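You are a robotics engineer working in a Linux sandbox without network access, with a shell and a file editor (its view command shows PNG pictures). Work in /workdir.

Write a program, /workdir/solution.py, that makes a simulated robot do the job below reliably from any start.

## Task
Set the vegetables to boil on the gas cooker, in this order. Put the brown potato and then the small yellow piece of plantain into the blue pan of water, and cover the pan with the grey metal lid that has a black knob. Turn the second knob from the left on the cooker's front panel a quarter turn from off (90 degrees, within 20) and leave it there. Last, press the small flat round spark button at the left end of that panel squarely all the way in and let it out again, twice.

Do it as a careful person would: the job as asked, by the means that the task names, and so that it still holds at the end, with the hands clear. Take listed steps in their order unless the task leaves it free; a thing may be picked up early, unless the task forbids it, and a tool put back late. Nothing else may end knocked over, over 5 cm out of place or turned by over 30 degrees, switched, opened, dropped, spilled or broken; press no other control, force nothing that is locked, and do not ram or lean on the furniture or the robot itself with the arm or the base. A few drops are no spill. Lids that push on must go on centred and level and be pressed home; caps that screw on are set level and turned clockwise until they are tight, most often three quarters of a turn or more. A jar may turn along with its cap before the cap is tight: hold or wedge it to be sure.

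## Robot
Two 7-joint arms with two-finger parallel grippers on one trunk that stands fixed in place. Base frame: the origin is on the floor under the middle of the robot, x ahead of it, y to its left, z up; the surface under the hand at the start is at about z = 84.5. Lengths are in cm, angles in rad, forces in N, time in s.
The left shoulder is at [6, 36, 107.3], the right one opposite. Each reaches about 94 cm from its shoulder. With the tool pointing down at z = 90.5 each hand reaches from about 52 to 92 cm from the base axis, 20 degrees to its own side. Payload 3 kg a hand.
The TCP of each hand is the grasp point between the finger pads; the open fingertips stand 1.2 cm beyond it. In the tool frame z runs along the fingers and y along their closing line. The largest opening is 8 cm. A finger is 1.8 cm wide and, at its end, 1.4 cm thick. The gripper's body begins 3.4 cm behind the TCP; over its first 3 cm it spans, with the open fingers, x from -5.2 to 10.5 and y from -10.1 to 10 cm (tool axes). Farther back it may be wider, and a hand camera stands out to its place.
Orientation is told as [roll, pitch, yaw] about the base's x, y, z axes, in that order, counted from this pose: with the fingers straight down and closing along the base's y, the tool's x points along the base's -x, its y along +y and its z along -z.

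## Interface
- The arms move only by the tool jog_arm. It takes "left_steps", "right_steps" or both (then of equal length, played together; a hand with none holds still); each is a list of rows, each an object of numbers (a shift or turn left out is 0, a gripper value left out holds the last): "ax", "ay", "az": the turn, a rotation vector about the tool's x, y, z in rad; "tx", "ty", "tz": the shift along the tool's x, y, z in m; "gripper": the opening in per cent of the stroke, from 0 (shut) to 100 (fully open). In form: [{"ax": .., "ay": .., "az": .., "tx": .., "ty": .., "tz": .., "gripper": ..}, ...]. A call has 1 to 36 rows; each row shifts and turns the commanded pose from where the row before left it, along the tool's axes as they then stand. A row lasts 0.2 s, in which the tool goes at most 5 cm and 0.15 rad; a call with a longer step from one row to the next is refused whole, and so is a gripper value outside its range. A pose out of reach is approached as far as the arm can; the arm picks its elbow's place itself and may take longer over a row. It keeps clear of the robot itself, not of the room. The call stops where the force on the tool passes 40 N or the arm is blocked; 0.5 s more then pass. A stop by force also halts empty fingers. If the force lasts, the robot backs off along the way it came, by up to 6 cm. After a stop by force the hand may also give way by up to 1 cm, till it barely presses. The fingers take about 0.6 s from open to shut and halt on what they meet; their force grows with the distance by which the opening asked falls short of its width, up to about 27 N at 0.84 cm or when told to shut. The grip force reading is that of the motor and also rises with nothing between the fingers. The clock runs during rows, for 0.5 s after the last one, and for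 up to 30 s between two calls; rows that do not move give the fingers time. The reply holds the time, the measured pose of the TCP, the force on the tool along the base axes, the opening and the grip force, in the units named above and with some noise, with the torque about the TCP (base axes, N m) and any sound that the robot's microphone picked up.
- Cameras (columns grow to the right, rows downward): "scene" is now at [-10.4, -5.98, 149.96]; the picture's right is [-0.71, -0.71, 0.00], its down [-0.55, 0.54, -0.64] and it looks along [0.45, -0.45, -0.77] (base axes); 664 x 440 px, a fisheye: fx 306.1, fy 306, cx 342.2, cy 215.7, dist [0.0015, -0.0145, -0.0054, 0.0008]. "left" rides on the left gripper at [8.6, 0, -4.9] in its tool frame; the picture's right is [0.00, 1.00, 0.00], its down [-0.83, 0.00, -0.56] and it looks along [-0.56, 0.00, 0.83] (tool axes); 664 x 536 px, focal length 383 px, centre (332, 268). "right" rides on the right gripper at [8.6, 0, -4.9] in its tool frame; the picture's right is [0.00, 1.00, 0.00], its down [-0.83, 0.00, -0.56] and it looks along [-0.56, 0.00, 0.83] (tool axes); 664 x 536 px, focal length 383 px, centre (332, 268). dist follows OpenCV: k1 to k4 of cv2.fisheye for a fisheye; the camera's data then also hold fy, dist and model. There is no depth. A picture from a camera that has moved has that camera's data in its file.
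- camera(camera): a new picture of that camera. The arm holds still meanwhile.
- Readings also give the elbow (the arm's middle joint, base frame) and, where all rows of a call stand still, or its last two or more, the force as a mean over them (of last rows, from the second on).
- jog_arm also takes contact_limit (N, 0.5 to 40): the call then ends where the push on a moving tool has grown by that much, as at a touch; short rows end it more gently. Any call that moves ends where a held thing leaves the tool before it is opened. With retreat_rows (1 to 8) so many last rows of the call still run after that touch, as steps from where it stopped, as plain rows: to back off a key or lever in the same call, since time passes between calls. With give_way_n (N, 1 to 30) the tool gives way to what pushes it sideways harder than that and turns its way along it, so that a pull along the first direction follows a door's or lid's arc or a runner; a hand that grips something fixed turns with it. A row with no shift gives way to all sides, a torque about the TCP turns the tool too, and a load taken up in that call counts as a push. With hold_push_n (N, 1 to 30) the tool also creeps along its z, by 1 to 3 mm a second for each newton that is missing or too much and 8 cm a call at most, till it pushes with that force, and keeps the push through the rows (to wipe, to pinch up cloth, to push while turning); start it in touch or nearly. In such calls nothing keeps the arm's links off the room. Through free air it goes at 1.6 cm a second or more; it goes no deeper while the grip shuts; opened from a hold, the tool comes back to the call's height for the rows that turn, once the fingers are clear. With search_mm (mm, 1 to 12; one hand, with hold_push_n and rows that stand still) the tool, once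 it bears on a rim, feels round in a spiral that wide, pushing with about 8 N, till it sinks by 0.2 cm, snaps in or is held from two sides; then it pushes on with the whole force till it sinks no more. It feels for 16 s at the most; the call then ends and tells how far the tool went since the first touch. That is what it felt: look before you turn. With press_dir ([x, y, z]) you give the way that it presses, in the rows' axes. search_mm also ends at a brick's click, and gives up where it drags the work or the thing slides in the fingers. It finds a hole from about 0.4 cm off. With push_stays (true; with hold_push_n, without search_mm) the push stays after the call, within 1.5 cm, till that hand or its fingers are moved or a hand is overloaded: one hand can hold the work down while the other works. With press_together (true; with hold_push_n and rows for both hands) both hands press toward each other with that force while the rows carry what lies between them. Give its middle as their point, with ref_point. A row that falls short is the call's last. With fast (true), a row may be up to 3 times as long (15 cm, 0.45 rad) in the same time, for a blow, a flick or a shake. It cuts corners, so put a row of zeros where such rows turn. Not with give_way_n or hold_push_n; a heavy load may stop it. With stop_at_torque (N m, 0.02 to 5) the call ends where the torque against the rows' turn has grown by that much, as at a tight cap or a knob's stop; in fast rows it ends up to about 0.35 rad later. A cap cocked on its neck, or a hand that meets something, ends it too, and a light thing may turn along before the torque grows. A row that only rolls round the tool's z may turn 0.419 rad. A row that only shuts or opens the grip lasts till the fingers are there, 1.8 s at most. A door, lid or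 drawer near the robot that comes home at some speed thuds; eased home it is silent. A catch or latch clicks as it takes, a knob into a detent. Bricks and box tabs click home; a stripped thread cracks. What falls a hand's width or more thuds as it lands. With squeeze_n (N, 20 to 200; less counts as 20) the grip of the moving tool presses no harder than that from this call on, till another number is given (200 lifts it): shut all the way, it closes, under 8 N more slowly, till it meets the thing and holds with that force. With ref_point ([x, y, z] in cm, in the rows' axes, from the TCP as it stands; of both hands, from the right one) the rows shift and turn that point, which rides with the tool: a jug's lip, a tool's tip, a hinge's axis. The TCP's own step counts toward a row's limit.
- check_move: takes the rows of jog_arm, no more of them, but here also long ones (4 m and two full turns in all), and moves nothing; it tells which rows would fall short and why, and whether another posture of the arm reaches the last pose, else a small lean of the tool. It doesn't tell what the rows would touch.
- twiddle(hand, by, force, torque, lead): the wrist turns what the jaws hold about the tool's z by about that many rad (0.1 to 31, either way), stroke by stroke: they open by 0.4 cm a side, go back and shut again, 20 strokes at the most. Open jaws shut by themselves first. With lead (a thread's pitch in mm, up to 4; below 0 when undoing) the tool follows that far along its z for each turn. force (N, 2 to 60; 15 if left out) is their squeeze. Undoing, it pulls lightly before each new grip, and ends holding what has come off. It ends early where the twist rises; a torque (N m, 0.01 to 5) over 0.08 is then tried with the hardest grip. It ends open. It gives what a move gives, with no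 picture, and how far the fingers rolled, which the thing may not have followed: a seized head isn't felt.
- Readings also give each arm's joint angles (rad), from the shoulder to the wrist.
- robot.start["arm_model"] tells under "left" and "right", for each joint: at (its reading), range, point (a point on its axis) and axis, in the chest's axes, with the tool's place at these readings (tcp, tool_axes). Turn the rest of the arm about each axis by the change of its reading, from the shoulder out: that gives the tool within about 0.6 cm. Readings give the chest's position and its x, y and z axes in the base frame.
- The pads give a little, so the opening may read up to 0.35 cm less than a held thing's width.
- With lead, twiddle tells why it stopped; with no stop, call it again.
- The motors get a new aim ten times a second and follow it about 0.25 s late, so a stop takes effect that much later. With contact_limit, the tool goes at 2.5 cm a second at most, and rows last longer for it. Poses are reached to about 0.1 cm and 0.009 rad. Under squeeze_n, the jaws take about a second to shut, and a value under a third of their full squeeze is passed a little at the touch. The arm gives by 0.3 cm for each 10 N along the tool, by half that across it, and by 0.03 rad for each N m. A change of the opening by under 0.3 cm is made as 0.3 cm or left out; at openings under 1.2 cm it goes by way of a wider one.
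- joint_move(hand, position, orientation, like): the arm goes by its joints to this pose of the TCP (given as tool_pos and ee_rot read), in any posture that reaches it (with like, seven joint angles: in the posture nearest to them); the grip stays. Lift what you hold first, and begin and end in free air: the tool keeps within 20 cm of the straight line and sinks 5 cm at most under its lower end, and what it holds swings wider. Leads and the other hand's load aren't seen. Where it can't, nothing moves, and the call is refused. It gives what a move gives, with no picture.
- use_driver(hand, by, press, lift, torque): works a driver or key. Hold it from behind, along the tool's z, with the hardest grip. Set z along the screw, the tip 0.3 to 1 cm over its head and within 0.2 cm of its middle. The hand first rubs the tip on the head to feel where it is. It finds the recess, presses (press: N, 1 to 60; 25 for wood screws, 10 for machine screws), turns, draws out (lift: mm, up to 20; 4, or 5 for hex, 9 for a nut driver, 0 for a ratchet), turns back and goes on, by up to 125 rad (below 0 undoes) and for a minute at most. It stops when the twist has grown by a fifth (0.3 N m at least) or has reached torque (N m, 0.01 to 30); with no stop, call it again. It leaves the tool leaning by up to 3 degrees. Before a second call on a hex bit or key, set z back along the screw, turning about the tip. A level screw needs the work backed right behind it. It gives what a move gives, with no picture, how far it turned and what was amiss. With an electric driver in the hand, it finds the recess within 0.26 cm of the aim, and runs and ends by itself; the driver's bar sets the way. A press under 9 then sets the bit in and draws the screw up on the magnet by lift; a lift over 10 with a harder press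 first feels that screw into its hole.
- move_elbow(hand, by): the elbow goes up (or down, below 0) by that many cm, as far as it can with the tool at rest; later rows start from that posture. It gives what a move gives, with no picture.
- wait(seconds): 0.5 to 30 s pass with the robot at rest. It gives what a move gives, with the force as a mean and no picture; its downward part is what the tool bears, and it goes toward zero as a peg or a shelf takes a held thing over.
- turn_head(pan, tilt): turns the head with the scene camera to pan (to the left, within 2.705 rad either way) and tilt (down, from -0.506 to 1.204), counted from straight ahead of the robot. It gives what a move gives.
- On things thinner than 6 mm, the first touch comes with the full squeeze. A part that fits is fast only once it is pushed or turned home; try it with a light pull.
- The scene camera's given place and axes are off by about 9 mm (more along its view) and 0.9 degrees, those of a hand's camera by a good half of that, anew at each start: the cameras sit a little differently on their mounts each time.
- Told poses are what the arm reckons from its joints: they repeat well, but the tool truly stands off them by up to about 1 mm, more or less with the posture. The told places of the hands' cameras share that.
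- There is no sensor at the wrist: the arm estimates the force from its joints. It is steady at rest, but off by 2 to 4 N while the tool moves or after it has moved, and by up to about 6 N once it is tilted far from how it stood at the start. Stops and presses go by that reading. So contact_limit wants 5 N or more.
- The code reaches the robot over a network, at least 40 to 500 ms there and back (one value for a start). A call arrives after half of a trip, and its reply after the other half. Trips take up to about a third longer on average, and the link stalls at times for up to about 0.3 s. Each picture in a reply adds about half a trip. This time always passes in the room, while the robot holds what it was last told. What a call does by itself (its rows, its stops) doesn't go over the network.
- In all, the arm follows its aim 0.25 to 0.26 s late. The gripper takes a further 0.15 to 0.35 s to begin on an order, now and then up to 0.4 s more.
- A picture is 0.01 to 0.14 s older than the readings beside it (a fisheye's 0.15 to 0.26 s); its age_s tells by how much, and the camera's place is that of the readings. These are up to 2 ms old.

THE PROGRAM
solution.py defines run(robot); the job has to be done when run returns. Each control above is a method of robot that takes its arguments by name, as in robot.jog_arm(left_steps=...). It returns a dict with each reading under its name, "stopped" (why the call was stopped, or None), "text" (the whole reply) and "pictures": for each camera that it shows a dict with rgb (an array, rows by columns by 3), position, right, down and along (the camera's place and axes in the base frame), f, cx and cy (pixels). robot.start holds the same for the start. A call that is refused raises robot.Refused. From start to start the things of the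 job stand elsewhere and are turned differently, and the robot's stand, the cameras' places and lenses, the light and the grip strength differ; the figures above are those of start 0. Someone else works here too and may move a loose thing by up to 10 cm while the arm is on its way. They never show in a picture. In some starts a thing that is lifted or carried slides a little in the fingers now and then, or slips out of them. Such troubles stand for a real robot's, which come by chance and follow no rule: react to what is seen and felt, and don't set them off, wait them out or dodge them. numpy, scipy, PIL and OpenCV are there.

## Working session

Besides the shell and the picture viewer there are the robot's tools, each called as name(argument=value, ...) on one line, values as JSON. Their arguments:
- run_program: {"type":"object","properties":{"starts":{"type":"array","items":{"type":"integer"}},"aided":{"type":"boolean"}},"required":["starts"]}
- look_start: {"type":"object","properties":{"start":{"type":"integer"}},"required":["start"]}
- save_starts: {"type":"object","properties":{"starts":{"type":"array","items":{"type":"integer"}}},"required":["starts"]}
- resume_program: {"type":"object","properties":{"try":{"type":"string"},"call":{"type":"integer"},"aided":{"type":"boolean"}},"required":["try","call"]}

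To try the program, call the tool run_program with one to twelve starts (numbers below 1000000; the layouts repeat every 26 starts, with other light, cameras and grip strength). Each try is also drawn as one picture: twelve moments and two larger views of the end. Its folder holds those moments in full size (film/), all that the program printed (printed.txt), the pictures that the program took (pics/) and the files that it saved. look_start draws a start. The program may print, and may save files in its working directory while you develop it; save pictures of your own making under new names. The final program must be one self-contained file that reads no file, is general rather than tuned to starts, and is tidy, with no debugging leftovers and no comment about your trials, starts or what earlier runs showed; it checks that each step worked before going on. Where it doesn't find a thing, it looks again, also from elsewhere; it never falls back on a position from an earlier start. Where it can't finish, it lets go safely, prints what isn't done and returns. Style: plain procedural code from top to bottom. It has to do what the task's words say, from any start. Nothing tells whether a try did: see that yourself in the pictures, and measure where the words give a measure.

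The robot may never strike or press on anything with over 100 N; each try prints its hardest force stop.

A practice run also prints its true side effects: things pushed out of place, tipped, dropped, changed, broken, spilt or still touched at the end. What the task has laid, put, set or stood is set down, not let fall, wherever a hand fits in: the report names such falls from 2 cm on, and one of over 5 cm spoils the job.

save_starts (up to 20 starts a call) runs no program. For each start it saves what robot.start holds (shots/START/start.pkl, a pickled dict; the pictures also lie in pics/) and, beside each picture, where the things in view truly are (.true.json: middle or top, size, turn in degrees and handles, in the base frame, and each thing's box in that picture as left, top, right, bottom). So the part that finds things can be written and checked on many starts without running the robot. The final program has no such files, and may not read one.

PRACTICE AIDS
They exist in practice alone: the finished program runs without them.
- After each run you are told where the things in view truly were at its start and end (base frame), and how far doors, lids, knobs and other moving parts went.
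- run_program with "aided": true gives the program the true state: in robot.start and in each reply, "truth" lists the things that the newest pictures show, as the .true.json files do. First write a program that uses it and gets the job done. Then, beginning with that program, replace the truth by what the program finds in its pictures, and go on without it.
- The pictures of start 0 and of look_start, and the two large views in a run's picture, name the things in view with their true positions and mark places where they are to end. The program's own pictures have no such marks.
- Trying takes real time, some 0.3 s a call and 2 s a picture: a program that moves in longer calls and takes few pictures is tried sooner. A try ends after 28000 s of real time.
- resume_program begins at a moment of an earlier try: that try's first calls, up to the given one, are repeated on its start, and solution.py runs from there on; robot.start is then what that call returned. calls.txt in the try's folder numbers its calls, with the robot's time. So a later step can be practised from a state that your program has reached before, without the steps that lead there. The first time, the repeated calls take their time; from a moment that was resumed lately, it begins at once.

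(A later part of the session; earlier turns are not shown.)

```bash
cd /workdir/dev/src; tail -n 100 x_exp3.py | head -90; for f in x_exp4.py x_exp5.py x_exp6.py x_exp7.py; do echo "## $f"; cat $f; done | cut -c1-220; ls /workdir/runs | tr '\n' ' '
```

```text
import pickle, time
LOG = []
NAMES = {"potato": "potato", "fried plantain piece": "plantain", "milk pan": "pan", "pot lid": "lid"}
def say(*a):
    print(*a, file=open("log.txt", "a"))
def snap(world, camera, tag):
    r = world["robot"].camera(camera=camera)
    T = {t["name"]: t for t in r["truth"]}
    LOG.append(dict(tag=tag, hand=camera, pic=r["pictures"][camera], truth=r["truth"], r={k: v for k, v in world["readings"].items() if k not in ("pictures", "truth")}))
    update(world, T); return T
def update(world, T):
    for n, t in T.items():
        c = np.array(t["centre"])
        if NAMES.get(n) in world.get("gone", ()): continue
        if n == "potato": world["things"]["potato"] = dict(place=c, narrow=np.radians(t["yaw"] + 115))
        if n == "fried plantain piece": world["things"]["plantain"] = dict(place=c)
        if n == "milk pan": world["things"]["pan"] = dict(place=at_height(c + 7 * world["axes"][:, 1], 96.1), handle=-world["axes"][:, 1])
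        if n == "pot lid": world["things"]["lid"] = dict(place=c + 1.7 * UP)
def show(world, hand, T, name, tag):
    t = T.get(name); r = world["readings"]
    say(tag, "t", r["time"], "tcp", np.round(to_cooker(world, tool_pose(world, hand)[0]), 2), "w", finger_gap(world, hand), "gf", r[hand + "_grip_force"], "F", r[hand + "_contact_force"], "T", r[hand + "_torque"], r["stopped"],
        "|", t and (np.round(to_cooker(world, np.array(t["centre"])), 1), t.get("tilt"), t.get("foot_top_z"), t.get("now")))
def run(robot):
    world = dict(robot=robot, readings=robot.start, random=np.random.default_rng(0), parked=set(), things={})
    T = {t["name"]: t for t in robot.start["truth"]}; k = T["front left ring knob"]
    world["origin"] = at_height(k["centre"], 0); world["axes"] = turn(UP * np.round(np.arctan2(k["axis"][1], k["axis"][0]) / 0.0872665) * 0.0872665)
    update(world, T)
    try: job(world)
    finally: pickle.dump(LOG, open("data.pkl", "wb"))
def job(world):
    seed = int(round(abs(world["things"]["potato"]["place"][0]) * 10))
    for hand in HANDS: say("park", hand, park(world, hand), joints(world, hand))
    snap(world, "scene", "parked")
    for name, full in (("potato", "potato"), ("plantain", "fried plantain piece")):
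        wide = 8 if name == "potato" else 6
        for _ in range(3):
            before = world["things"][name]["place"]
            way = reach(world, vegetable_grips(world, name, ["left"] if world["axes"][0, 0] > 0.9 else HANDS), ignore=(name,), opening=wide); hand = way["hand"]
            T = snap(world, hand, name + " above"); show(world, hand, T, full, "above")
            if apart(before, world["things"][name]["place"]) < 0.3: break
        set_fingers(world, hand, wide)
        jog(world, hand, way["poses"][1:2], step=2.0); show(world, hand, snap(world, hand, name + " at"), full, "at")
        gap = 0 if name == "potato" else 3.3
        say("gap", gap); set_fingers(world, hand, gap); show(world, hand, snap(world, hand, name + " grip"), full, "grip")
        jog(world, hand, way["poses"][2:], step=1.5); show(world, hand, snap(world, hand, name + " lift"), full, "lift")
        del world["things"][name]; world.setdefault("gone", []).append(name)
        ways = pan_drops(world, name, [hand])
        if name == "plantain": ways = [w for w in ways if unit(at_height(w["poses"][0][0] - world["things"]["pan"]["place"], 0)) @ offset < -0.8]
        way = reach(world, ways, ignore=("pan",), opening=finger_gap(world, hand), load=3.9 if name == "potato" else 2.2)
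        offset = unit(at_height(way["poses"][0][0] - world["things"]["pan"]["place"], 0))
        show(world, hand, snap(world, hand, name + " over"), full, "over")
        jog(world, hand, way["poses"][1:], step=1.0, contact_limit=7); show(world, hand, snap(world, hand, name + " low"), full, "low")
        set_fingers(world, hand, finger_gap(world, hand) + 1.0); show(world, hand, snap(world, hand, name + " open"), full, "open")
        jog(world, hand, way["poses"][:1]); set_fingers(world, hand, 8); show(world, hand, snap(world, hand, name + " up"), full, "up")
        world["things"].pop("potato", 0)
    world["things"].pop("plantain", 0)
    for _ in range(3):
        before = world["things"]["lid"]["place"]
        way = reach(world, lid_ways(world, HANDS), ignore=("lid",), opening=5); hand = way["hand"]; P = way["poses"]
        show(world, hand, snap(world, hand, "lid above"), "pot lid", "above")
        if apart(before, world["things"]["lid"]["place"]) < 0.3: break
    set_fingers(world, hand, 5); jog(world, hand, P[1:2], step=2); set_fingers(world, hand, 0); show(world, hand, snap(world, hand, "lid grip"), "pot lid", "grip")
    jog(world, hand, P[2:4], step=1); show(world, hand, snap(world, hand, "lid free"), "pot lid", "free")
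    jog(world, hand, P[4:5], step=2); show(world, hand, snap(world, hand, "lid high"), "pot lid", "high")
    jog(world, hand, P[5:6], step=2); show(world, hand, snap(world, hand, "lid over"), "pot lid", "over")
    jog(world, hand, [shifted(P[6], -1.5 * UP)], step=0.4, contact_limit=6); show(world, hand, snap(world, hand, "lid low"), "pot lid", "low")
    set_fingers(world, hand, 8); jog(world, hand, [backed(tool_pose(world, hand), 9)]); show(world, hand, snap(world, hand, "lid on"), "pot lid", "on")
    for n in ("potato", "plantain"): world["things"].pop(n, 0)
    K = "front left ring knob"
    way = reach(world, knob_ways(world, HANDS, 0, np.pi / 2), opening=None); hand = way["hand"]; P = way["poses"]
    show(world, hand, snap(world, hand, "knob before"), K, "before")
    set_fingers(world, hand, 3); jog(world, hand, P[1:2], step=1.5, contact_limit=10); set_fingers(world, hand, 0); show(world, hand, snap(world, hand, "knob grip"), K, "grip")
    for i in (3, 5, 7):
        jog(world, hand, P[i - 1:i + 1], stop_at_torque=1.0); show(world, hand, snap(world, hand, "knob turn"), K, "turn")
    set_fingers(world, hand, 3); jog(world, hand, P[8:]); set_fingers(world, hand, 8); show(world, hand, snap(world, hand, "knob after"), K, "after")
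    way = reach(world, button_ways(world, HANDS), opening=None); hand = way["hand"]; P = way["poses"]; inward = world["axes"] @ PANEL_IN
    show(world, hand, snap(world, hand, "button before"), "spark button", "before")
    set_fingers(world, hand, 0); jog(world, hand, [shifted(P[1], -1.0 * inward)]); note(world, world["robot"].wait(seconds=0.5)); show(world, hand, snap(world, hand, "button near"), "spark button", "near")
    for d in (-0.4, -0.2, 0, 0.2, 0.4, 0.6, -1):
        jog(world, hand, [shifted(P[1], d * inward)]); note(world, world["robot"].wait(seconds=0.5)); show(world, hand, snap(world, hand, "button"), "spark button", "press %.1f" % (d + 0.4))
    jog(world, hand, [shifted(P[1], 0.6 * inward)], contact_limit=15, step=0.15); show(world, hand, snap(world, hand, "button"), "spark button", "limit"); say(world["readings"]["text"])
    jog(world, hand, P[:1]); park(world, hand); snap(world, "scene", "end")
## x_exp4.py
def rows_to(world, hand, poses):
    path = [tool_pose(world, hand)] + list(poses)
    return [dict(zip(("tx", "ty", "tz", "ax", "ay", "az"), np.r_[(b[0] - a[0]) @ a[1] / 100, turn_between(a[1], b[1]) @ a[1]].tolist())) for a, b in zip(path, path[1:])]
def run(robot):
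    world = {"robot": robot, "readings": robot.start, "random": np.random.default_rng(0), "things": {}, "in pan": {}, "parked": set(), "held": None}
    world["origin"] = np.array([31.7, -44.0, 0]); world["axes"] = turn(UP * np.radians(-45))
    print(np.round(joints(world, "left"), 2), np.round(joints(world, "right"), 2))
    for hand in HANDS:
        for roll in (0, 180):
            axes = panel_axes(world, np.radians(roll)); p = to_base(world, KNOB) - 1.5 * world["axes"] @ PANEL_IN
            r = robot.check_move(**{hand + "_steps": rows_to(world, hand, [backed((p, axes), 2.8), (p, axes), (p, panel_axes(world, np.radians(roll + 90)))])})
            print(hand, roll, [k for k in r], r["text"][:900])
## x_exp5.py
import pickle
def run(robot):
    world = {"robot": robot, "readings": robot.start, "random": np.random.default_rng(0), "things": {}, "in pan": {}, "parked": set(), "held": None}
    world["origin"] = np.array([58.5, -48.7, 0]); world["axes"] = np.eye(3)
    rng = np.random.default_rng(1); out = []
    print(travel(world, "right", np.array([-1.93, -0.5, 0, 2.6, 0, 1.3, -0.8])))
    fake = dict(world, axes=turn(UP * np.radians(-45)))
    while len(out) < 70:
        lean = turn(rng.normal(size=3) * 0.2)
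        axes = lean @ panel_axes(fake, rng.choice([0, 45, 90, 180, 225, 270]) * np.pi / 180)
        end = np.array([30, -42, 79]) + rng.normal(size=3) * 3
        away = unit(np.array([0.7, 0.5, 0.7]) + rng.normal(size=3) * 0.4)
        start = (end + 14 * away, axes); goal = (end - 10 * away, axes)
        q = postures("left", start)
        if not len(q): continue
        q = q[clearance(world, "left", q) > 4]
        if not len(q): continue
        d = np.linalg.norm(q - joints(world, "left"), axis=1) + rng.uniform(0, 1.5, len(q)); q = q[d.argmin()]
        track, miss = follow("left", q[None], [start] + between(start, goal, 2, 0.1))
        if miss[0] > 0.5 or joint_margin(track).min() < 0.05: continue
        balls = arm_balls("left", track[:, 0])[0]
        if (box_distance(to_cooker(world, balls[:, MOVING]), FURNITURE) - RADII[MOVING]).min() < 2: continue
        if not travel(world, "left", q): out.append(dict(kind="refused", q=q)); continue
        stop = jog(world, "left", [goal], step=1.5)
        out.append(dict(kind="jog", q=joints(world, "left"), right=joints(world, "right"), text=world["readings"]["text"], stop=stop, short=np.linalg.norm(tool_pose(world, "left")[0] - goal[0])))
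        jog(world, "left", [start])
    pickle.dump(out, open("probe.pkl", "wb"))
    print([o["kind"] for o in out].count("refused")); print([o["text"][:500] for o in out if o["kind"] == "jog"][0])
## x_exp6.py
def run(robot):
    world = {"robot": robot, "readings": robot.start, "random": np.random.default_rng(0), "things": {}, "in pan": {}, "parked": {"right"}, "held": None}
    world["origin"] = np.array([35.2, -47.5, 0]); world["axes"] = turn(UP * np.radians(-45))
    np.set_printoptions(precision=2, suppress=True)
    way = ranked_ways(world, panel_views(world, to_base(world, KNOB + [0, 6, 0]), ["left"]))[0]
    print(joints(world, "left"), joints(world, "right"), way["q"], route(world, "left", way["q"]))
    q0 = joints(world, "left")
    for s in (0.1, 0.2, 0.3, 0.4, 0.5, 0.7, 1.0):
        q = q0 + s * (way["q"] - q0); origins, axes = link_frames("left", q)
        try:
            r = note(world, robot.joint_move(hand="left", position=origins[0, 7].tolist(), orientation=Rotation.from_matrix(axes[0, 7] @ TOOL_DOWN).as_euler("xyz").tolist(), like=q.tolist()))
            print(s, "ok", joints(world, "left") - q, clearance(world, "left", q[None]))
        except robot.Refused as e: print(s, e, clearance(world, "left", q[None]), origins[0, 7])
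## x_exp7.py
def run(robot):
    world = {"robot": robot, "readings": robot.start, "random": np.random.default_rng(0), "things": {}, "in pan": {}, "parked": {"right"}, "held": None}
    world["origin"] = np.array([35.2, -47.5, 0]); world["axes"] = turn(UP * np.radians(-45))
    np.set_printoptions(precision=2, suppress=True)
    q0 = joints(world, "left"); goal = np.array([0.12, 1.52, 1.12, 1.81, 2.7, 0.88, -0.99])
    def go(q):
        origins, axes = link_frames("left", q)
        try:
            note(world, robot.joint_move(hand="left", position=origins[0, 7].tolist(), orientation=Rotation.from_matrix(axes[0, 7] @ TOOL_DOWN).as_euler("xyz").tolist(), like=q.tolist())); return True
        except robot.Refused as e: return False
    rng = np.random.default_rng(1)
    T = [np.array([0.46, 0.56, -0.03, 1.9, 0.26, 0.75, -0.13])] + [q0 + (goal - q0) * 0.25 * rng.uniform() + rng.normal(size=7) * 0.15 for _ in range(26)]
    for q in T:
        line = np.linspace(q0, q, 12); c = clearance(world, "left", line)
        if c.min() < 1.5: continue
        ok = go(q); B = arm_balls("left", line)[0]
        other = arm_balls("right", joints(world, "right"))[0][0]
        print("ok " if ok else "NO ", q, to_cooker(world, link_frames("left", q)[0][0, 7]).round(), "c %.1f end %.1f" % (c.min(), c[-1]), "furn %.1f" % (box_distance(to_cooker(world, B), FURNITURE) - RADII).min(),
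              "other %.1f" % (cdist(B.reshape(-1, 3), other) - RADII - np.tile(RADII, 12)[:, None]).min(), "trunk %.1f" % (np.minimum(box_distance(B, TRUNK), slab_distance(B, FEET)) - RADII)[:, MOVING].min())
        if ok and not go(q0): print("no way back"); return
002_start1 004_start3 005_start6 006_start6 007_start12 007_start18 007_start6 008_start24 008_start6 008_start7 009_start24 010_start0 010_start13 010_start16 011_start16 012_start0 012_start13 012_start16 012_start19 013_start16 014_start16 015_start16 016_start0 017_start16 018_start16 019_start16 020_start0 021_start13 022_start0 022_start1 022_start11 022_start19 022_start36 022_start4 023_start19 026_start19 027_start0 027_start2 028_start0 028_start19 028_start2 028_start27 029_start11 029_start12 029_start13 029_start16 029_start26 029_start36 029_start4 029_start9 
```

```bash
cd /workdir/runs; for d in 005* 006* 007* 008* 009* 01[13-9]*; do echo "== $d: $(grep -o 'side effects: [^;]*' $d/*.txt 2>/dev/null | head -1)"; ls $d | tr '\n' ' '; done 2>/dev/null | cut -c1-150 | head -40; grep -h "close_gently" 0[12]*/log.txt | sed 's/take>close_gently>*//' | cut -c1-130
```

```text
== 005_start6: 
calls.txt film film.png pics printed.txt solution.py == 006_start6: 
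calls.txt data.pkl film film.png pics printed.txt solution.py == 007_start12: 
calls.txt data.pkl film film.png log.txt pics printed.txt solution.py == 007_start18: 
calls.txt data.pkl film film.png log.txt pics printed.txt solution.py == 007_start6: 
calls.txt data.pkl film film.png log.txt pics printed.txt solution.py == 008_start24: 
calls.txt data.pkl film film.png log.txt pics printed.txt solution.py == 008_start6: 
calls.txt data.pkl film film.png log.txt pics printed.txt solution.py == 008_start7: 
calls.txt data.pkl film film.png log.txt pics printed.txt solution.py == 009_start24: 
calls.txt data.pkl film film.png log.txt pics printed.txt solution.py == 011_start16: 
calls.txt film film.png printed.txt solution.py == 013_start16: 
calls.txt film film.png printed.txt solution.py == 014_start16: 
calls.txt film film.png printed.txt solution.py == 015_start16: 
calls.txt film film.png printed.txt solution.py == 016_start0: 
calls.txt film film.png printed.txt solution.py == 017_start16: 
calls.txt film film.png printed.txt solution.py == 018_start16: 
calls.txt film film.png printed.txt solution.py == 019_start16: 
calls.txt film film.png printed.txt solution.py 
54 t80 jog_a r pick_up>close_gently>set_fingers [3.6, 40.7, 90.9] w 3.53 3.2 F [-0.2, -0.2, 0.3] 
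55 t81 wait r pick_up>close_gently [3.6, 40.7, 90.9] w 3.53 2.9 F [-0.2, -0.3, 0.0] 
52 t71 jog_a l pick_up>close_gently>set_fingers [11.2, 38.1, 90.9] w 3.37 25.7 F [-1.1, 1.7, 0.4] 
53 t72 wait r pick_up>close_gently [-47.7, 3.1, 111.5] w 7.99 0.0 F [-1.8, -1.3, -0.5] 
54 t73 jog_a l pick_up>close_gently>set_fingers [11.2, 38.1, 90.9] w 3.11 2.3 F [-1.0, 1.8, 0.1] 
55 t74 wait r pick_up>close_gently [-47.7, 3.1, 111.5] w 7.99 0.2 F [-1.6, -1.1, -0.7] 
56 t76 jog_a l pick_up>close_gently>set_fingers [11.2, 38.1, 90.9] w 2.94 9.4 F [-1.1, 1.8, 0.2] 
57 t77 wait r pick_up>close_gently [-47.7, 3.1, 111.5] w 7.99 0.1 F [-1.7, -1.4, -0.7] 
50 t76 jog_a r set_fingers [3.5, 40.7, 90.9] w 4.69 0.1 F [1.0, -0.4, -0.1] 
51 t77 wait r  [3.5, 40.7, 90.9] w 4.69 0.0 F [1.1, -0.7, -0.1] 
52 t78 jog_a r set_fingers [3.5, 40.7, 90.9] w 4.41 0.2 F [1.1, -0.5, -0.1] 
53 t79 wait r  [3.5, 40.7, 90.9] w 4.41 0.0 F [0.8, -0.4, -0.2] 
54 t81 jog_a r set_fingers [3.5, 40.7, 90.9] w 3.99 0.2 F [1.1, -0.4, -0.1] 
55 t82 wait r  [3.5, 40.7, 90.9] w 3.99 0.0 F [0.9, -0.2, -0.1] 
56 t83 jog_a r set_fingers [3.5, 40.7, 90.9] w 3.71 0.0 F [1.1, -0.3, -0.1] 
57 t84 wait r  [3.5, 40.7, 90.9] w 3.71 0.5 F [0.9, -0.5, -0.2] 
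58 t85 jog_a r set_fingers [3.5, 40.7, 90.9] w 3.53 3.1 F [1.1, -0.5, -0.1] 
59 t86 wait r  [3.5, 40.7, 90.9] w 3.53 2.8 F [1.1, -0.4, 0.0] 
67 t100 jog_a r set_fingers [12.7, 29.9, 90.8] w 4.71 0.2 F [-0.8, 2.8, -0.8] 
68 t101 wait r  [12.7, 29.9, 90.8] w 4.71 0.0 F [-0.8, 2.8, -0.8] 
69 t102 jog_a r set_fingers [12.7, 29.9, 90.8] w 4.41 0.1 F [-0.8, 2.8, -0.8] 
70 t104 wait r  [12.7, 29.9, 90.8] w 4.41 0.1 F [-0.8, 2.8, -0.8] 
71 t105 jog_a r set_fingers [12.7, 29.9, 90.8] w 3.99 0.0 F [-0.8, 2.8, -0.8] 
72 t106 wait r  [12.7, 29.9, 90.8] w 3.99 0.1 F [-0.8, 2.8, -0.8] 
73 t107 jog_a r set_fingers [12.7, 29.9, 90.8] w 3.72 0.4 F [-0.7, 2.8, -0.7] 
74 t108 wait r  [12.7, 29.9, 90.8] w 3.72 0.2 F [-0.8, 2.8, -0.7] 
75 t109 jog_a r set_fingers [12.7, 29.9, 90.8] w 3.5 4.8 F [-0.8, 2.8, -0.7] 
76 t110 wait r  [12.7, 29.9, 90.8] w 3.5 4.7 F [-0.9, 2.8, -0.8] 
57 t85 jog_a r set_fingers [11.2, 38.1, 90.8] w 4.7 0.1 F [-1.7, -1.3, 1.2] 
58 t86 wait r  [11.2, 38.1, 90.8] w 4.7 0.1 F [-1.8, -1.2, 0.7] 
59 t87 jog_a r set_fingers [11.2, 38.1, 90.8] w 4.4 0.0 F [-1.8, -1.1, 0.8] 
60 t88 wait r  [11.2, 38.1, 90.8] w 4.4 0.1 F [-1.8, -1.1, 1.0] 
61 t89 jog_a r set_fingers [11.2, 38.1, 90.8] w 4.0 0.0 F [-1.7, -1.2, 0.8] 
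62 t90 wait r  [11.2, 38.1, 90.8] w 4.0 0.0 F [-1.8, -1.0, 0.5] 
63 t92 jog_a r set_fingers [11.2, 38.1, 90.8] w 3.71 0.4 F [-1.8, -1.2, 0.7] 
64 t93 wait r  [11.2, 38.1, 90.8] w 3.71 0.1 F [-1.9, -0.9, 0.8] 
65 t95 jog_a r set_fingers [11.2, 38.1, 90.8] w 3.36 0.0 F [-2.0, -1.1, 0.8] STOP stopped in row 1 (right hand): the held thing le
66 t96 wait r  [11.2, 38.1, 90.8] w 3.39 0.6 F [-1.7, -1.2, 0.6] 
67 t98 jog_a r set_fingers [11.2, 38.1, 90.8] w 3.22 4.5 F [-1.8, -1.1, 0.6] 
68 t99 wait r  [11.2, 38.1, 90.8] w 3.21 5.2 F [-1.8, -0.9, 0.8] 
55 t72 jog_a r set_fingers [16.5, 29.2, 90.9] w 4.7 0.0 F [0.1, 1.0, -0.8] 
56 t74 wait r  [16.5, 29.2, 90.9] w 4.7 0.1 F [0.2, 1.1, -0.9] 
57 t75 jog_a r set_fingers [16.5, 29.2, 90.9] w 4.42 0.0 F [0.2, 1.1, -0.9] 
58 t76 wait r  [16.5, 29.2, 90.9] w 4.42 0.1 F [0.2, 1.2, -0.9] 
59 t77 jog_a r set_fingers [16.5, 29.2, 90.9] w 4.0 0.1 F [0.1, 1.3, -0.9] 
60 t78 wait r  [16.5, 29.2, 90.9] w 4.0 0.0 F [0.0, 1.0, -0.8] 
61 t79 jog_a r set_fingers [16.5, 29.2, 90.9] w 3.71 0.0 F [0.4, 1.2, -0.9] 
62 t80 wait r  [16.5, 29.2, 90.9] w 3.71 0.3 F [0.0, 1.1, -1.2] 
63 t82 jog_a r set_fingers [16.5, 29.2, 90.9] w 3.46 5.7 F [0.0, 1.0, -0.6] 
64 t83 wait r  [16.5, 29.2, 90.9] w 3.46 5.4 F [-0.1, 1.3, -0.8] 
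51 t76 jog_a r set_fingers [3.6, 40.7, 91.0] w 3.43 6.4 F [0.1, -0.9, 1.2] 
52 t77 wait r  [3.6, 40.7, 91.0] w 3.43 6.4 F [0.3, -0.8, 1.3] 
55 t86 jog_a r set_fingers [24.4, 34.5, 90.9] w 3.4 6.8 F [-0.4, -0.6, 0.0] 
56 t87 wait r  [24.4, 34.5, 90.9] w 3.4 6.8 F [-0.2, -0.6, 0.3] 
53 t90 jog_a l set_fingers [5.3, 37.4, 90.8] w 3.38 8.2 F [0.9, -0.3, -1.0] 
54 t91 wait l  [5.3, 37.4, 90.8] w 3.38 8.1 F [0.8, -0.3, -1.1] 
55 t79 jog_a r set_fingers [16.4, 29.2, 90.8] w 3.39 8.8 F [-1.3, 0.0, -0.7] 
56 t81 wait r  [16.4, 29.2, 90.8] w 3.39 8.5 F [-1.5, 0.1, -0.4] 
53 t96 jog_a r set_fingers [33.3, 33.8, 90.8] w 3.18 0.1 F [0.9, 1.7, 0.3] 
54 t98 wait r  [33.3, 33.8, 90.8] w 3.18 0.0 F [0.8, 1.6, 0.2] 
55 t99 jog_a r set_fingers [33.3, 33.8, 90.8] w 2.81 0.2 F [0.9, 1.7, 0.3] 
56 t101 wait r  [33.3, 33.8, 90.8] w 2.81 0.1 F [1.0, 1.7, 0.2] 
57 t102 jog_a r set_fingers [33.3, 33.8, 90.8] w 2.41 0.1 F [0.8, 1.7, 0.3] 
58 t104 wait r  [33.3, 33.8, 90.8] w 2.41 0.0 F [0.8, 1.8, 0.3] 
87 t154 jog_a r set_fingers [42.9, 36.7, 90.9] w 3.37 10.4 F [-0.2, 0.4, 2.1] 
88 t156 wait r  [42.9, 36.7, 90.9] w 3.33 8.9 F [-0.1, 0.3, 2.1] 
68 t108 jog_a r set_fingers [13.6, 37.7, 90.9] w 3.2 0.1 F [0.6, 1.4, 0.1] 
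69 t110 wait r  [13.6, 37.7, 90.9] w 3.2 0.0 F [0.7, 1.3, 0.0] 
70 t111 jog_a r set_fingers [13.6, 37.7, 90.9] w 2.82 0.1 F [0.6, 1.4, 0.2] 
71 t112 wait r  [13.6, 37.7, 90.9] w 2.82 0.1 F [0.7, 1.3, 0.1] 
72 t114 jog_a r set_fingers [13.6, 37.7, 90.9] w 2.4 0.1 F [0.7, 1.4, 0.1] 
73 t115 wait r  [13.6, 37.7, 90.9] w 2.4 0.1 F [0.7, 1.3, 0.1] 
94 t141 jog_a r set_fingers [5.3, 39.2, 91.0] w 3.39 7.6 F [0.5, -0.7, -1.2] 
95 t143 wait r  [5.3, 39.2, 91.0] w 3.39 7.3 F [0.5, -0.7, -1.1] 
59 t88 jog_a r set_fingers [3.5, 40.7, 91.0] w 3.43 6.1 F [0.2, -1.7, 0.0] 
60 t89 wait r  [3.5, 40.7, 91.0] w 3.43 7.1 F [-0.1, -1.7, -0.1] 
69 t128 jog_a l set_fingers [18.4, 34.2, 91.0] w 3.4 7.8 F [-0.2, -0.3, 0.1] 
70 t129 wait l  [18.4, 34.2, 91.0] w 3.4 8.1 F [0.1, 0.0, 0.3] 
62 t89 jog_a r set_fingers [3.6, 40.7, 90.9] w 3.43 6.6 F [0.5, -0.8, -0.2] 
63 t91 wait r  [3.6, 40.7, 90.9] w 3.43 6.6 F [0.6, -1.1, -0.2] 
67 t100 jog_a r set_fingers [16.6, 29.2, 90.9] w 3.42 8.0 F [0.3, 1.4, 0.8] 
68 t101 wait r  [16.6, 29.2, 90.9] w 3.42 7.7 F [0.2, 1.4, 0.6] 
73 t125 jog_a l set_fingers [18.3, 34.3, 91.1] w 3.4 6.1 F [-0.5, -0.9, 0.0] 
74 t126 wait l  [18.3, 34.3, 91.1] w 3.4 6.4 F [-0.5, -0.7, 0.0] 
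72 t107 jog_a r set_fingers [24.3, 34.1, 90.8] w 3.41 7.4 F [0.2, 0.8, 0.8] 
73 t108 wait r  [24.3, 34.1, 90.8] w 3.41 7.2 F [0.2, 0.7, 0.9] 
66 t114 jog_a l set_fingers [5.2, 37.6, 91.1] w 3.38 7.8 F [0.3, 1.0, -1.1] 
67 t116 wait l  [5.2, 37.6, 91.1] w 3.38 8.2 F [0.3, 0.9, -1.1] 
75 t113 jog_a l set_fingers [37.2, 40.5, 91.1] w 3.39 6.7 F [-1.1, -0.7, -0.5] 
76 t114 wait l  [37.2, 40.5, 91.1] w 3.39 6.5 F [-1.1, -0.7, -0.6] 
67 t94 jog_a r set_fingers [12.9, 30.1, 90.8] w 3.42 7.2 F [0.9, 0.6, 1.4] 
68 t96 wait r  [12.9, 30.1, 90.8] w 3.42 7.6 F [0.8, 0.7, 1.3] 
89 t132 jog_a r set_fingers [11.8, 38.5, 90.7] w 3.14 0.6 F [-2.3, -0.5, 0.5] STOP stopped in row 1 (right hand): the held thing l
90 t133 wait r  [11.8, 38.5, 90.7] w 3.18 2.3 F [-2.5, -0.1, 0.4] 
69 t93 jog_a r set_fingers [4.0, 41.2, 90.9] w 3.42 6.4 F [-1.2, -0.8, 0.2] 
70 t95 wait r  [4.0, 41.2, 90.9] w 3.42 6.1 F [-1.6, -0.6, -0.1] 
65 t118 jog_a r set_fingers [34.4, 41.8, 90.9] w 3.37 9.1 F [-0.1, 1.4, 2.3] 
66 t119 wait r  [34.4, 41.8, 90.9] w 3.37 9.5 F [0.0, 1.3, 2.3] 
78 t121 jog_a r set_fingers [14.4, 37.8, 90.7] w 3.39 7.0 F [-0.3, 0.8, -1.0] 
79 t123 wait r  [14.4, 37.8, 90.7] w 3.39 7.3 F [-0.5, 0.7, -1.0] 
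107 t204 jog_a r set_fingers [14.2, 39.3, 90.9] w 3.39 7.9 F [-1.1, 0.4, -1.0] 
108 t206 wait r  [14.2, 39.3, 90.9] w 3.39 7.2 F [-1.0, 0.3, -0.9] 
```

```bash
cd /workdir/dev; ls; wc -l src/*.py; cat all.sh; ls /workdir/runs | tail -20
```

```text
all.sh
ba.py
cal6.pkl
data.py
e1.py
e2.py
e3.py
ed.py
ev.sh
fake.py
geo.py
lib.py
map1.py
map2.py
map3.py
mk.sh
parts
potato_hull.npy
r1.py
r2.py
r3.py
sheet.py
shots.py
src
t1.py
t10.py
t11.py
t12.py
t13.py
t14.py
t15.py
t16.py
t17.py
t18.py
t19.py
t2.py
t20.py
t21.py
t22.py
t23.py
t24.py
t3.py
t4.py
t5.py
t6.py
t7.py
t8.py
t9.py
tab.py
v1.py
v10.py
v11.py
v12.py
v13.py
v14.py
v2.py
v3.py
v4.py
v5.py
v6.py
v7.py
v8.py
v9.py
  181 src/a_kin.py
  196 src/b_plan.py
  111 src/c_move.py
   89 src/d1_cam.py
   78 src/d2_hob.py
  142 src/d3_things.py
  173 src/e_ways.py
   45 src/f_truth.py
  405 src/g_job.py
   82 src/x_exp3.py
   12 src/x_exp4.py
   28 src/x_exp5.py
   13 src/x_exp6.py
   20 src/x_exp7.py
   53 src/z_debug.py
 1628 total
#!/bin/bash
cd /workdir/dev; ./mk.sh a_kin.py b_plan.py c_move.py d1_cam.py d2_hob.py d3_things.py e_ways.py g_job.py "$@"
022_start11
022_start19
022_start36
022_start4
023_start19
026_start19
027_start0
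027_start2
028_start0
028_start19
028_start2
028_start27
029_start11
029_start12
029_start13
029_start16
029_start26
029_start36
029_start4
029_start9
```

```bash
cd /workdir/dev; cat src/g_job.py
```

```text
# ---------------------------------------------------------------- finding things

# Places in the cooker's frame from over which the hands see the counter and then the hob.
SEARCH_POINTS = [(12, 36, 97), (32, 37, 97), (8, 54, 97), (38, 6, 97), (38, -16, 97), (16, -16, 97), (18, 2, 97)]


def first_pictures(world):
    """Yields the hands' pictures of the start, then others with each hand swung outward."""
    for hand in HANDS:
        picture = world["robot"].start["pictures"][hand]
        world["mounts"][hand].append(camera_mount(picture))
        yield develop(picture, world["mounts"][hand][0])
    for hand in HANDS[::-1]:
        position, axes = tool_pose(world, hand)
        for angle in (0.6, 1.2):
            jog(world, hand, [(position, turn(-MIRROR[hand][1] * angle * UP) @ axes)])
            yield snap(world, hand)


def notice(world, picture, names):
    """Notes the places of those of some things that a picture shows where they weren't known to be."""
    for name in names:
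        place = pan_rim(picture) if name == "pan" else glimpse(world, picture, name)
        if place is not None and (name not in world["things"] or apart(place, world["things"][name]["place"]) > 1.5):
            world["things"][name] = dict(place=place)


def search(world, name):
    """Yields where a thing is supposed to be; while it isn't there, looks over the worktops for it."""
    for point in [None] + 2 * SEARCH_POINTS[::1 if name in ("potato", "plantain") else -1]:
        way = point and reach(world, top_views(to_base(world, point), HANDS, spread=0))
        if way:
            notice(world, snap(world, way["hand"]), missing(world))
        if name in world["things"]:
            yield world["things"][name]["place"]
            del world["things"][name]
    raise RuntimeError(f"the {name} was not found")


def survey(world):
    """Finds the cooker, and roughly where the loose things are."""
    pictures, hobs = [], []
    for picture in first_pictures(world):
        pictures.append(picture)
        hobs.append(find_hob(picture))
        score, world["origin"], world["axes"] = max(hobs, key=lambda hob: hob[0])
        if score > 0.19 and len(pictures) > 1:
            break
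    if score < 0.11:
        del world["origin"]
        raise RuntimeError("the cooker was not found")
    for picture in pictures[::-1]:
        notice(world, picture, missing(world))
    for name in missing(world):
        next(search(world, name))


def reach_view(world, views, hands):
    """Brings one of some hands, or else any hand, to one of the views that a function gives for them."""
    return reach(world, views(hands)) or reach(world, views(HANDS))


def look_round(world, place, hands):
    """Yields pictures of a place from three sides above it."""
    way = reach_view(world, lambda choice: top_views(place, choice), hands)
    for pose in way["poses"] if way else ():
        jog(world, way["hand"], [pose], step=4.0)
        yield snap(world, way["hand"])


def inspect(world, name, place, hands):
    """Measures a thing that should be near a place, noting its neighbours; gives None if it isn't there."""
    for _ in range(4):
        sightings = []
        for picture in look_round(world, place, hands):
            notice(world, picture, {"pan", "potato", "plantain"} - {name, *world["in pan"]})
            sightings.append(sight(world, picture, name, place))
            if not sightings[-1] or apart(sightings[-1]["place"], place) > 3.5:
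                break
        sightings = [seen for seen in sightings if seen]
        whole = [seen for seen in sightings if seen["outline"] is not None]
        thing = measure(name, whole) if len(whole) == 3 else None
        if thing or not sightings:
            return thing
        place = world["things"][name]["place"] = sightings[-1]["place"]
    return None


def locate(world, name, ways):
    """Finds and measures a thing, with the hand that is best placed for the given ways to take it."""
    for place in search(world, name):
        ranked = ranked_ways(world, ways(world, name), opening=APPROACH_GAP[name], ignore=(name, "other arm"))
        thing = inspect(world, name, place, [ranked[0]["hand"]] if ranked else HANDS)
        if thing:
            world["things"][name] = thing
            return


def view_pan(world):
    """Measures the pan from above, and notes which vegetables lie in it."""
    for place in search(world, "pan"):
        for _ in range(2):
            pictures = list(look_round(world, place, HANDS))
            rims = [rim for rim in map(pan_rim, pictures) if rim is not None]
            if not rims:
                break
            aimed, place = place, np.mean(rims, axis=0)
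            if len(rims) > 1 and apart(aimed, place) < 3.0:
                world["things"]["pan"] = dict(place=place, handle=pan_handle(pictures, place))
                for name, picture in itertools.product(("potato", "plantain"), pictures):
                    seen = glimpse(world, picture, name)
                    if seen is not None and over_pan(world, seen):
                        world["in pan"][name] = seen
                return


def over_pan(world, place):
    return apart(place, world["things"]["pan"]["place"]) < PAN_RADIUS


def still_there(world, hand, name):
    """Whether a look from the hand shows the thing where it was measured."""
    place = world["things"][name]["place"]
    seen = sight(world, snap(world, hand), name, place)
    if seen and np.linalg.norm(np.cross(unit(seen["place"] - seen["eye"]), place - seen["eye"])) > 0.25 * WIDTH[name]:
        world["things"][name] = dict(place=seen["place"])
        return False
    return bool(seen)


# ---------------------------------------------------------------- taking and letting go

def holds(world):
    """Whether the thing that was taken is still between the fingers."""
    hand, name = world["held"]["hand"], world["held"]["name"]
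    if name == "plantain":
        return plantain_in_hand(world, hand)
    return finger_gap(world, hand) > 0.6 * WIDTH[name]


def close_gently(world, hand):
    """Closes on the soft plantain to a little under its width, which holds it with a few newtons."""
    for opening in (WIDTH["plantain"] - 0.5, WIDTH["plantain"] - 0.9, WIDTH["plantain"] - 1.3):
        set_fingers(world, hand, opening)
        if note(world, world["robot"].wait(seconds=0.8))[hand + "_grip_force"] > 2.0:
            return


def take(world, name, ways):
    """Grips a measured thing in the best of some ways; gives that way, or None with the hand clear again."""
    way = reach(world, ways, opening=APPROACH_GAP[name], ignore=(name,))
    if not way or not still_there(world, way["hand"], name):
        return None
    hand, (above, grip) = way["hand"], way["poses"][:2]
    world["held"] = dict(hand=hand, name=name, above=above, grip=grip, place=world["things"][name]["place"])
    set_fingers(world, hand, APPROACH_GAP[name])
    if (not jog(world, hand, [backed(grip, 5)]) and still_there(world, hand, name)
            and not jog(world, hand, [grip], step=0.4, contact_limit=7)):
        if name == "plantain":
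            close_gently(world, hand)
        else:
            set_fingers(world, hand, 0)
        if not jog(world, hand, [shifted(grip, 0.8 * UP)], step=0.4) and holds(world):
            del world["things"][name]
            return way
    release(world, above, world["things"][name]["place"])
    return None


def release(world, clear, place):
    """Opens the fingers and takes them to a clear pose, noting the place where the thing should be now."""
    hand, name = world["held"]["hand"], world["held"]["name"]
    world["held"] = None
    world["things"][name] = dict(place=place)
    set_fingers(world, hand, max(finger_gap(world, hand), WIDTH[name]) + 1.0)
    jog(world, hand, [clear], step=2.0)
    set_fingers(world, hand, OPEN)


def carry(world, poses, step=1.5, **options):
    """Takes the held thing through poses; tells whether it is still held. If not, the hand is made free."""
    hand = world["held"]["hand"]
    if poses:
        jog(world, hand, poses, step=step, **options)
    if holds(world):
        return True
    position, axes = tool_pose(world, hand)
    release(world, (at_height(position, max(position[2], PAN_RIM + 3)), axes),
            at_height(position, world["held"]["place"][2]))
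    return False


def load_fit(world):
    """How a hand with its load is to be fitted into the room."""
    hand, name = world["held"]["hand"], world["held"]["name"]
    return dict(opening=finger_gap(world, hand), load=min(WIDTH[name] / 2, 2.2))


def put_back(world):
    """Sets the held thing down where it was taken."""
    held = world["held"]
    reach(world, [dict(hand=held["hand"], poses=[shifted(held["grip"], 4 * UP), held["grip"]], cost=0)], **load_fit(world))
    if carry(world, [held["grip"]], step=0.4, contact_limit=7):
        release(world, held["above"], held["place"])


# ---------------------------------------------------------------- the vegetables

def vegetable_ways(world, name):
    """Grips of a vegetable, each with the added cost of reaching into the pan with that hand."""
    ways = []
    for hand in HANDS:
        drops = ranked_ways(world, pan_drops(world, name, [hand]), opening=WIDTH[name], ignore=("pan", name, "other arm"))
        if drops:
            ways += [dict(way, cost=way["cost"] + drops[0]["cost"]) for way in vegetable_grips(world, name, [hand])]
    return ways


def draw_nearer(world):
    """Sets a poorly gripped thing down again where it is easier to reach; tells whether there is such a spot."""
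    held = world["held"]
    for shift, _ in sorted(nearer_spots(world, held["hand"], held["place"]), key=lambda spot: spot[1]):
        over, down, clear = (shifted(pose, shift) for pose in (tool_pose(world, held["hand"]), held["grip"], held["above"]))
        if np.isfinite(can_jog(world, held["hand"], [over, down, clear], opening=OPEN)):
            if carry(world, [over], step=0.8) and carry(world, [down], step=0.3, contact_limit=7):
                release(world, clear, held["place"] + shift)
            return True
    return False


def lower_into_pan(world):
    """Carries the held vegetable into the pan and lets it go there, or else puts it back."""
    hand, name, pan = world["held"]["hand"], world["held"]["name"], world["things"]["pan"]
    for _ in range(3):
        way = reach(world, pan_drops(world, name, [hand]), ignore=("pan",),
                    opening=finger_gap(world, hand), load=SHAPES[name][0][0])
        if not carry(world, []):
            return
        rim = pan_rim(snap(world, hand)) if way else None
        if rim is None:
            break
        if apart(rim, pan["place"]) > 1.3:
            pan["place"] = rim
            continue
        over, low = way["poses"]
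        jog(world, hand, [(at_height(low[0], PAN_RIM + 3.5), low[1])], step=1.5)
        jog(world, hand, [low], step=0.4, contact_limit=7)
        if tool_pose(world, hand)[0][2] < PAN_RIM - 1.0:
            release(world, over, at_height(low[0], LOOKS[name][0]))
            return
        jog(world, hand, [over])
    put_back(world)
    del pan["handle"]


def put_in_pan(world, name):
    nearer = 0
    for _ in range(10):
        if "handle" not in world["things"]["pan"] or over_pan(world, world["things"][name]["place"]):
            view_pan(world)
        if name not in world["in pan"]:
            locate(world, name, vegetable_ways)
            if over_pan(world, world["things"][name]["place"]):
                world["in pan"][name] = world["things"][name]["place"]
        if name in world["in pan"]:
            del world["things"][name]
            return
        way = "handle" in world["things"]["pan"] and take(world, name, vegetable_ways(world, name))
        if way and not way["firm"] and nearer < 2 and draw_nearer(world):
            nearer += 1
        elif way and carry(world, way["poses"][2:]):
            lower_into_pan(world)
    raise RuntimeError(f"the {name} could not be put into the pan")


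# ---------------------------------------------------------------- the lid

def move_lid(world):
    """Takes the measured lid by its knob and sets it on the pan, or back if it doesn't come to rest there."""
    way = take(world, "lid", lid_ways(world, "lid"))
    if not way:
        return
    above, grip, raised, free, high, over, low, clear = way["poses"]
    if not (carry(world, [raised, free, high, over]) and carry(world, [low], step=0.2, contact_limit=6)):
        return
    if tool_pose(world, way["hand"])[0][2] > low[0][2] + 0.25:
        release(world, clear, world["things"]["pan"]["place"] + LID_KNOB_RISE * UP)
    elif carry(world, [over, high, free, raised]) and carry(world, [grip], step=0.2, contact_limit=6):
        release(world, above, world["held"]["place"])
        view_pan(world)


def cover_pan(world):
    for _ in range(7):
        locate(world, "lid", lid_ways)
        if "handle" not in world["things"]["pan"]:
            view_pan(world)
        knob, rim = world["things"]["lid"]["place"], world["things"]["pan"]["place"]
        if apart(knob, rim) < 0.8 and abs(knob[2] - PAN_RIM - LID_KNOB_RISE) < 1.0:
            return
        move_lid(world)
    raise RuntimeError("the lid could not be set on the pan")


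# ---------------------------------------------------------------- the panel

def view_panel(world, hands):
    """Measures the panel from close by and gives the second knob's angle, clockwise from off."""
    for v in (6, 3, 9, 0):
        way = reach_view(world, lambda choice: panel_views(world, to_base(world, KNOB + [0, v, 0]), choice), hands)
        angle = read_panel(world, snap(world, way["hand"])) if way else None
        if angle is not None:
            return angle
    raise RuntimeError("the cooker's knobs were not found")


def turn_knob(world):
    ranked = ranked_ways(world, knob_ways(world, 0.0, np.pi / 2), opening=None, ignore=("other arm",))
    hands = [ranked[0]["hand"]] if ranked else HANDS
    for _ in range(5):
        angle = view_panel(world, hands)
        if abs(angle - np.pi / 2) < np.radians(9):
            return
        way = reach(world, knob_ways(world, angle, np.pi / 2 - angle), opening=None)
        if not way:
            continue
        hand, (before, grip, half, turned, after) = way["hand"], way["poses"]
        set_fingers(world, hand, 2.6)
        if jog(world, hand, [grip], step=0.3, contact_limit=9) or set_fingers(world, hand, 0, squeeze_n=20) < 0.5:
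            after = before
        elif jog(world, hand, [half, turned], step_turn=0.1, stop_at_torque=1.5):
            after = backed(tool_pose(world, hand), 2.4)
        set_fingers(world, hand, 2.6)
        jog(world, hand, [after], step=1.0)
        set_fingers(world, hand, OPEN)
    raise RuntimeError("the knob could not be set to a quarter turn")


def press_once(world, hand, near):
    """Pushes the button in small steps till it clicks, then on to its stop, and lets it out.

    Tells whether it clicked.
    """
    inward, robot = world["axes"] @ PANEL_IN, world["robot"]
    jog(world, hand, [near], step=1.0)
    step = dict(zip(("tx", "ty", "tz"), (0.0018 * inward @ near[1]).tolist()))
    idle = np.array(world["readings"][hand + "_contact_force"])
    clicked = False
    for _ in range(12):
        reply = note(world, robot.jog_arm(**{hand + "_steps": [step, {}]}))
        clicked = "heard: click" in reply["text"]
        if clicked or reply["stopped"] or (idle - reply[hand + "_contact_force"]) @ inward > 22:
            break
    if clicked:
        note(world, robot.jog_arm(**{hand + "_steps": [step] * 3 + [{}] * 2}))
    jog(world, hand, [shifted(near, -1.0 * inward)], step=1.0)
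    return clicked


def press_button(world):
    presses = 0
    for _ in range(4):
        way = reach(world, button_ways(world), opening=None)
        if way:
            hand, (before, near, _) = way["hand"], way["poses"]
            set_fingers(world, hand, 0)
            while presses < 2 and press_once(world, hand, near):
                presses += 1
            jog(world, hand, [before])
            set_fingers(world, hand, OPEN)
            if presses == 2:
                return
        view_panel(world, HANDS)
    raise RuntimeError(f"the button clicked {presses} times out of two")


# ---------------------------------------------------------------- the job

def let_go(world):
    """Sets down what is still held and takes the hands out of the way."""
    if world["held"]:
        put_back(world)
    for hand in HANDS:
        park(world, hand, joints(world, OTHER[hand]))


def run(robot):
    world = {"robot": robot, "readings": robot.start, "random": np.random.default_rng(0),
             "mounts": {hand: [] for hand in HANDS}, "things": {}, "in pan": {}, "parked": set(), "held": None}
    steps = [("finding the things", survey, ()),
             ("potato into the pan", put_in_pan, ("potato",)),
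             ("plantain into the pan", put_in_pan, ("plantain",)),
             ("lid on the pan", cover_pan, ()),
             ("knob a quarter turn", turn_knob, ()),
             ("spark button twice", press_button, ())]
    for index, (_, step, arguments) in enumerate(steps):
        try:
            step(world, *arguments)
        except (RuntimeError, robot.Refused) as problem:
            print(f"Stopped: {problem}. Not done: {', '.join(title for title, _, _ in steps[index:])}.")
            break
    else:
        print("All steps are done.")
    if "origin" in world:
        let_go(world)
```

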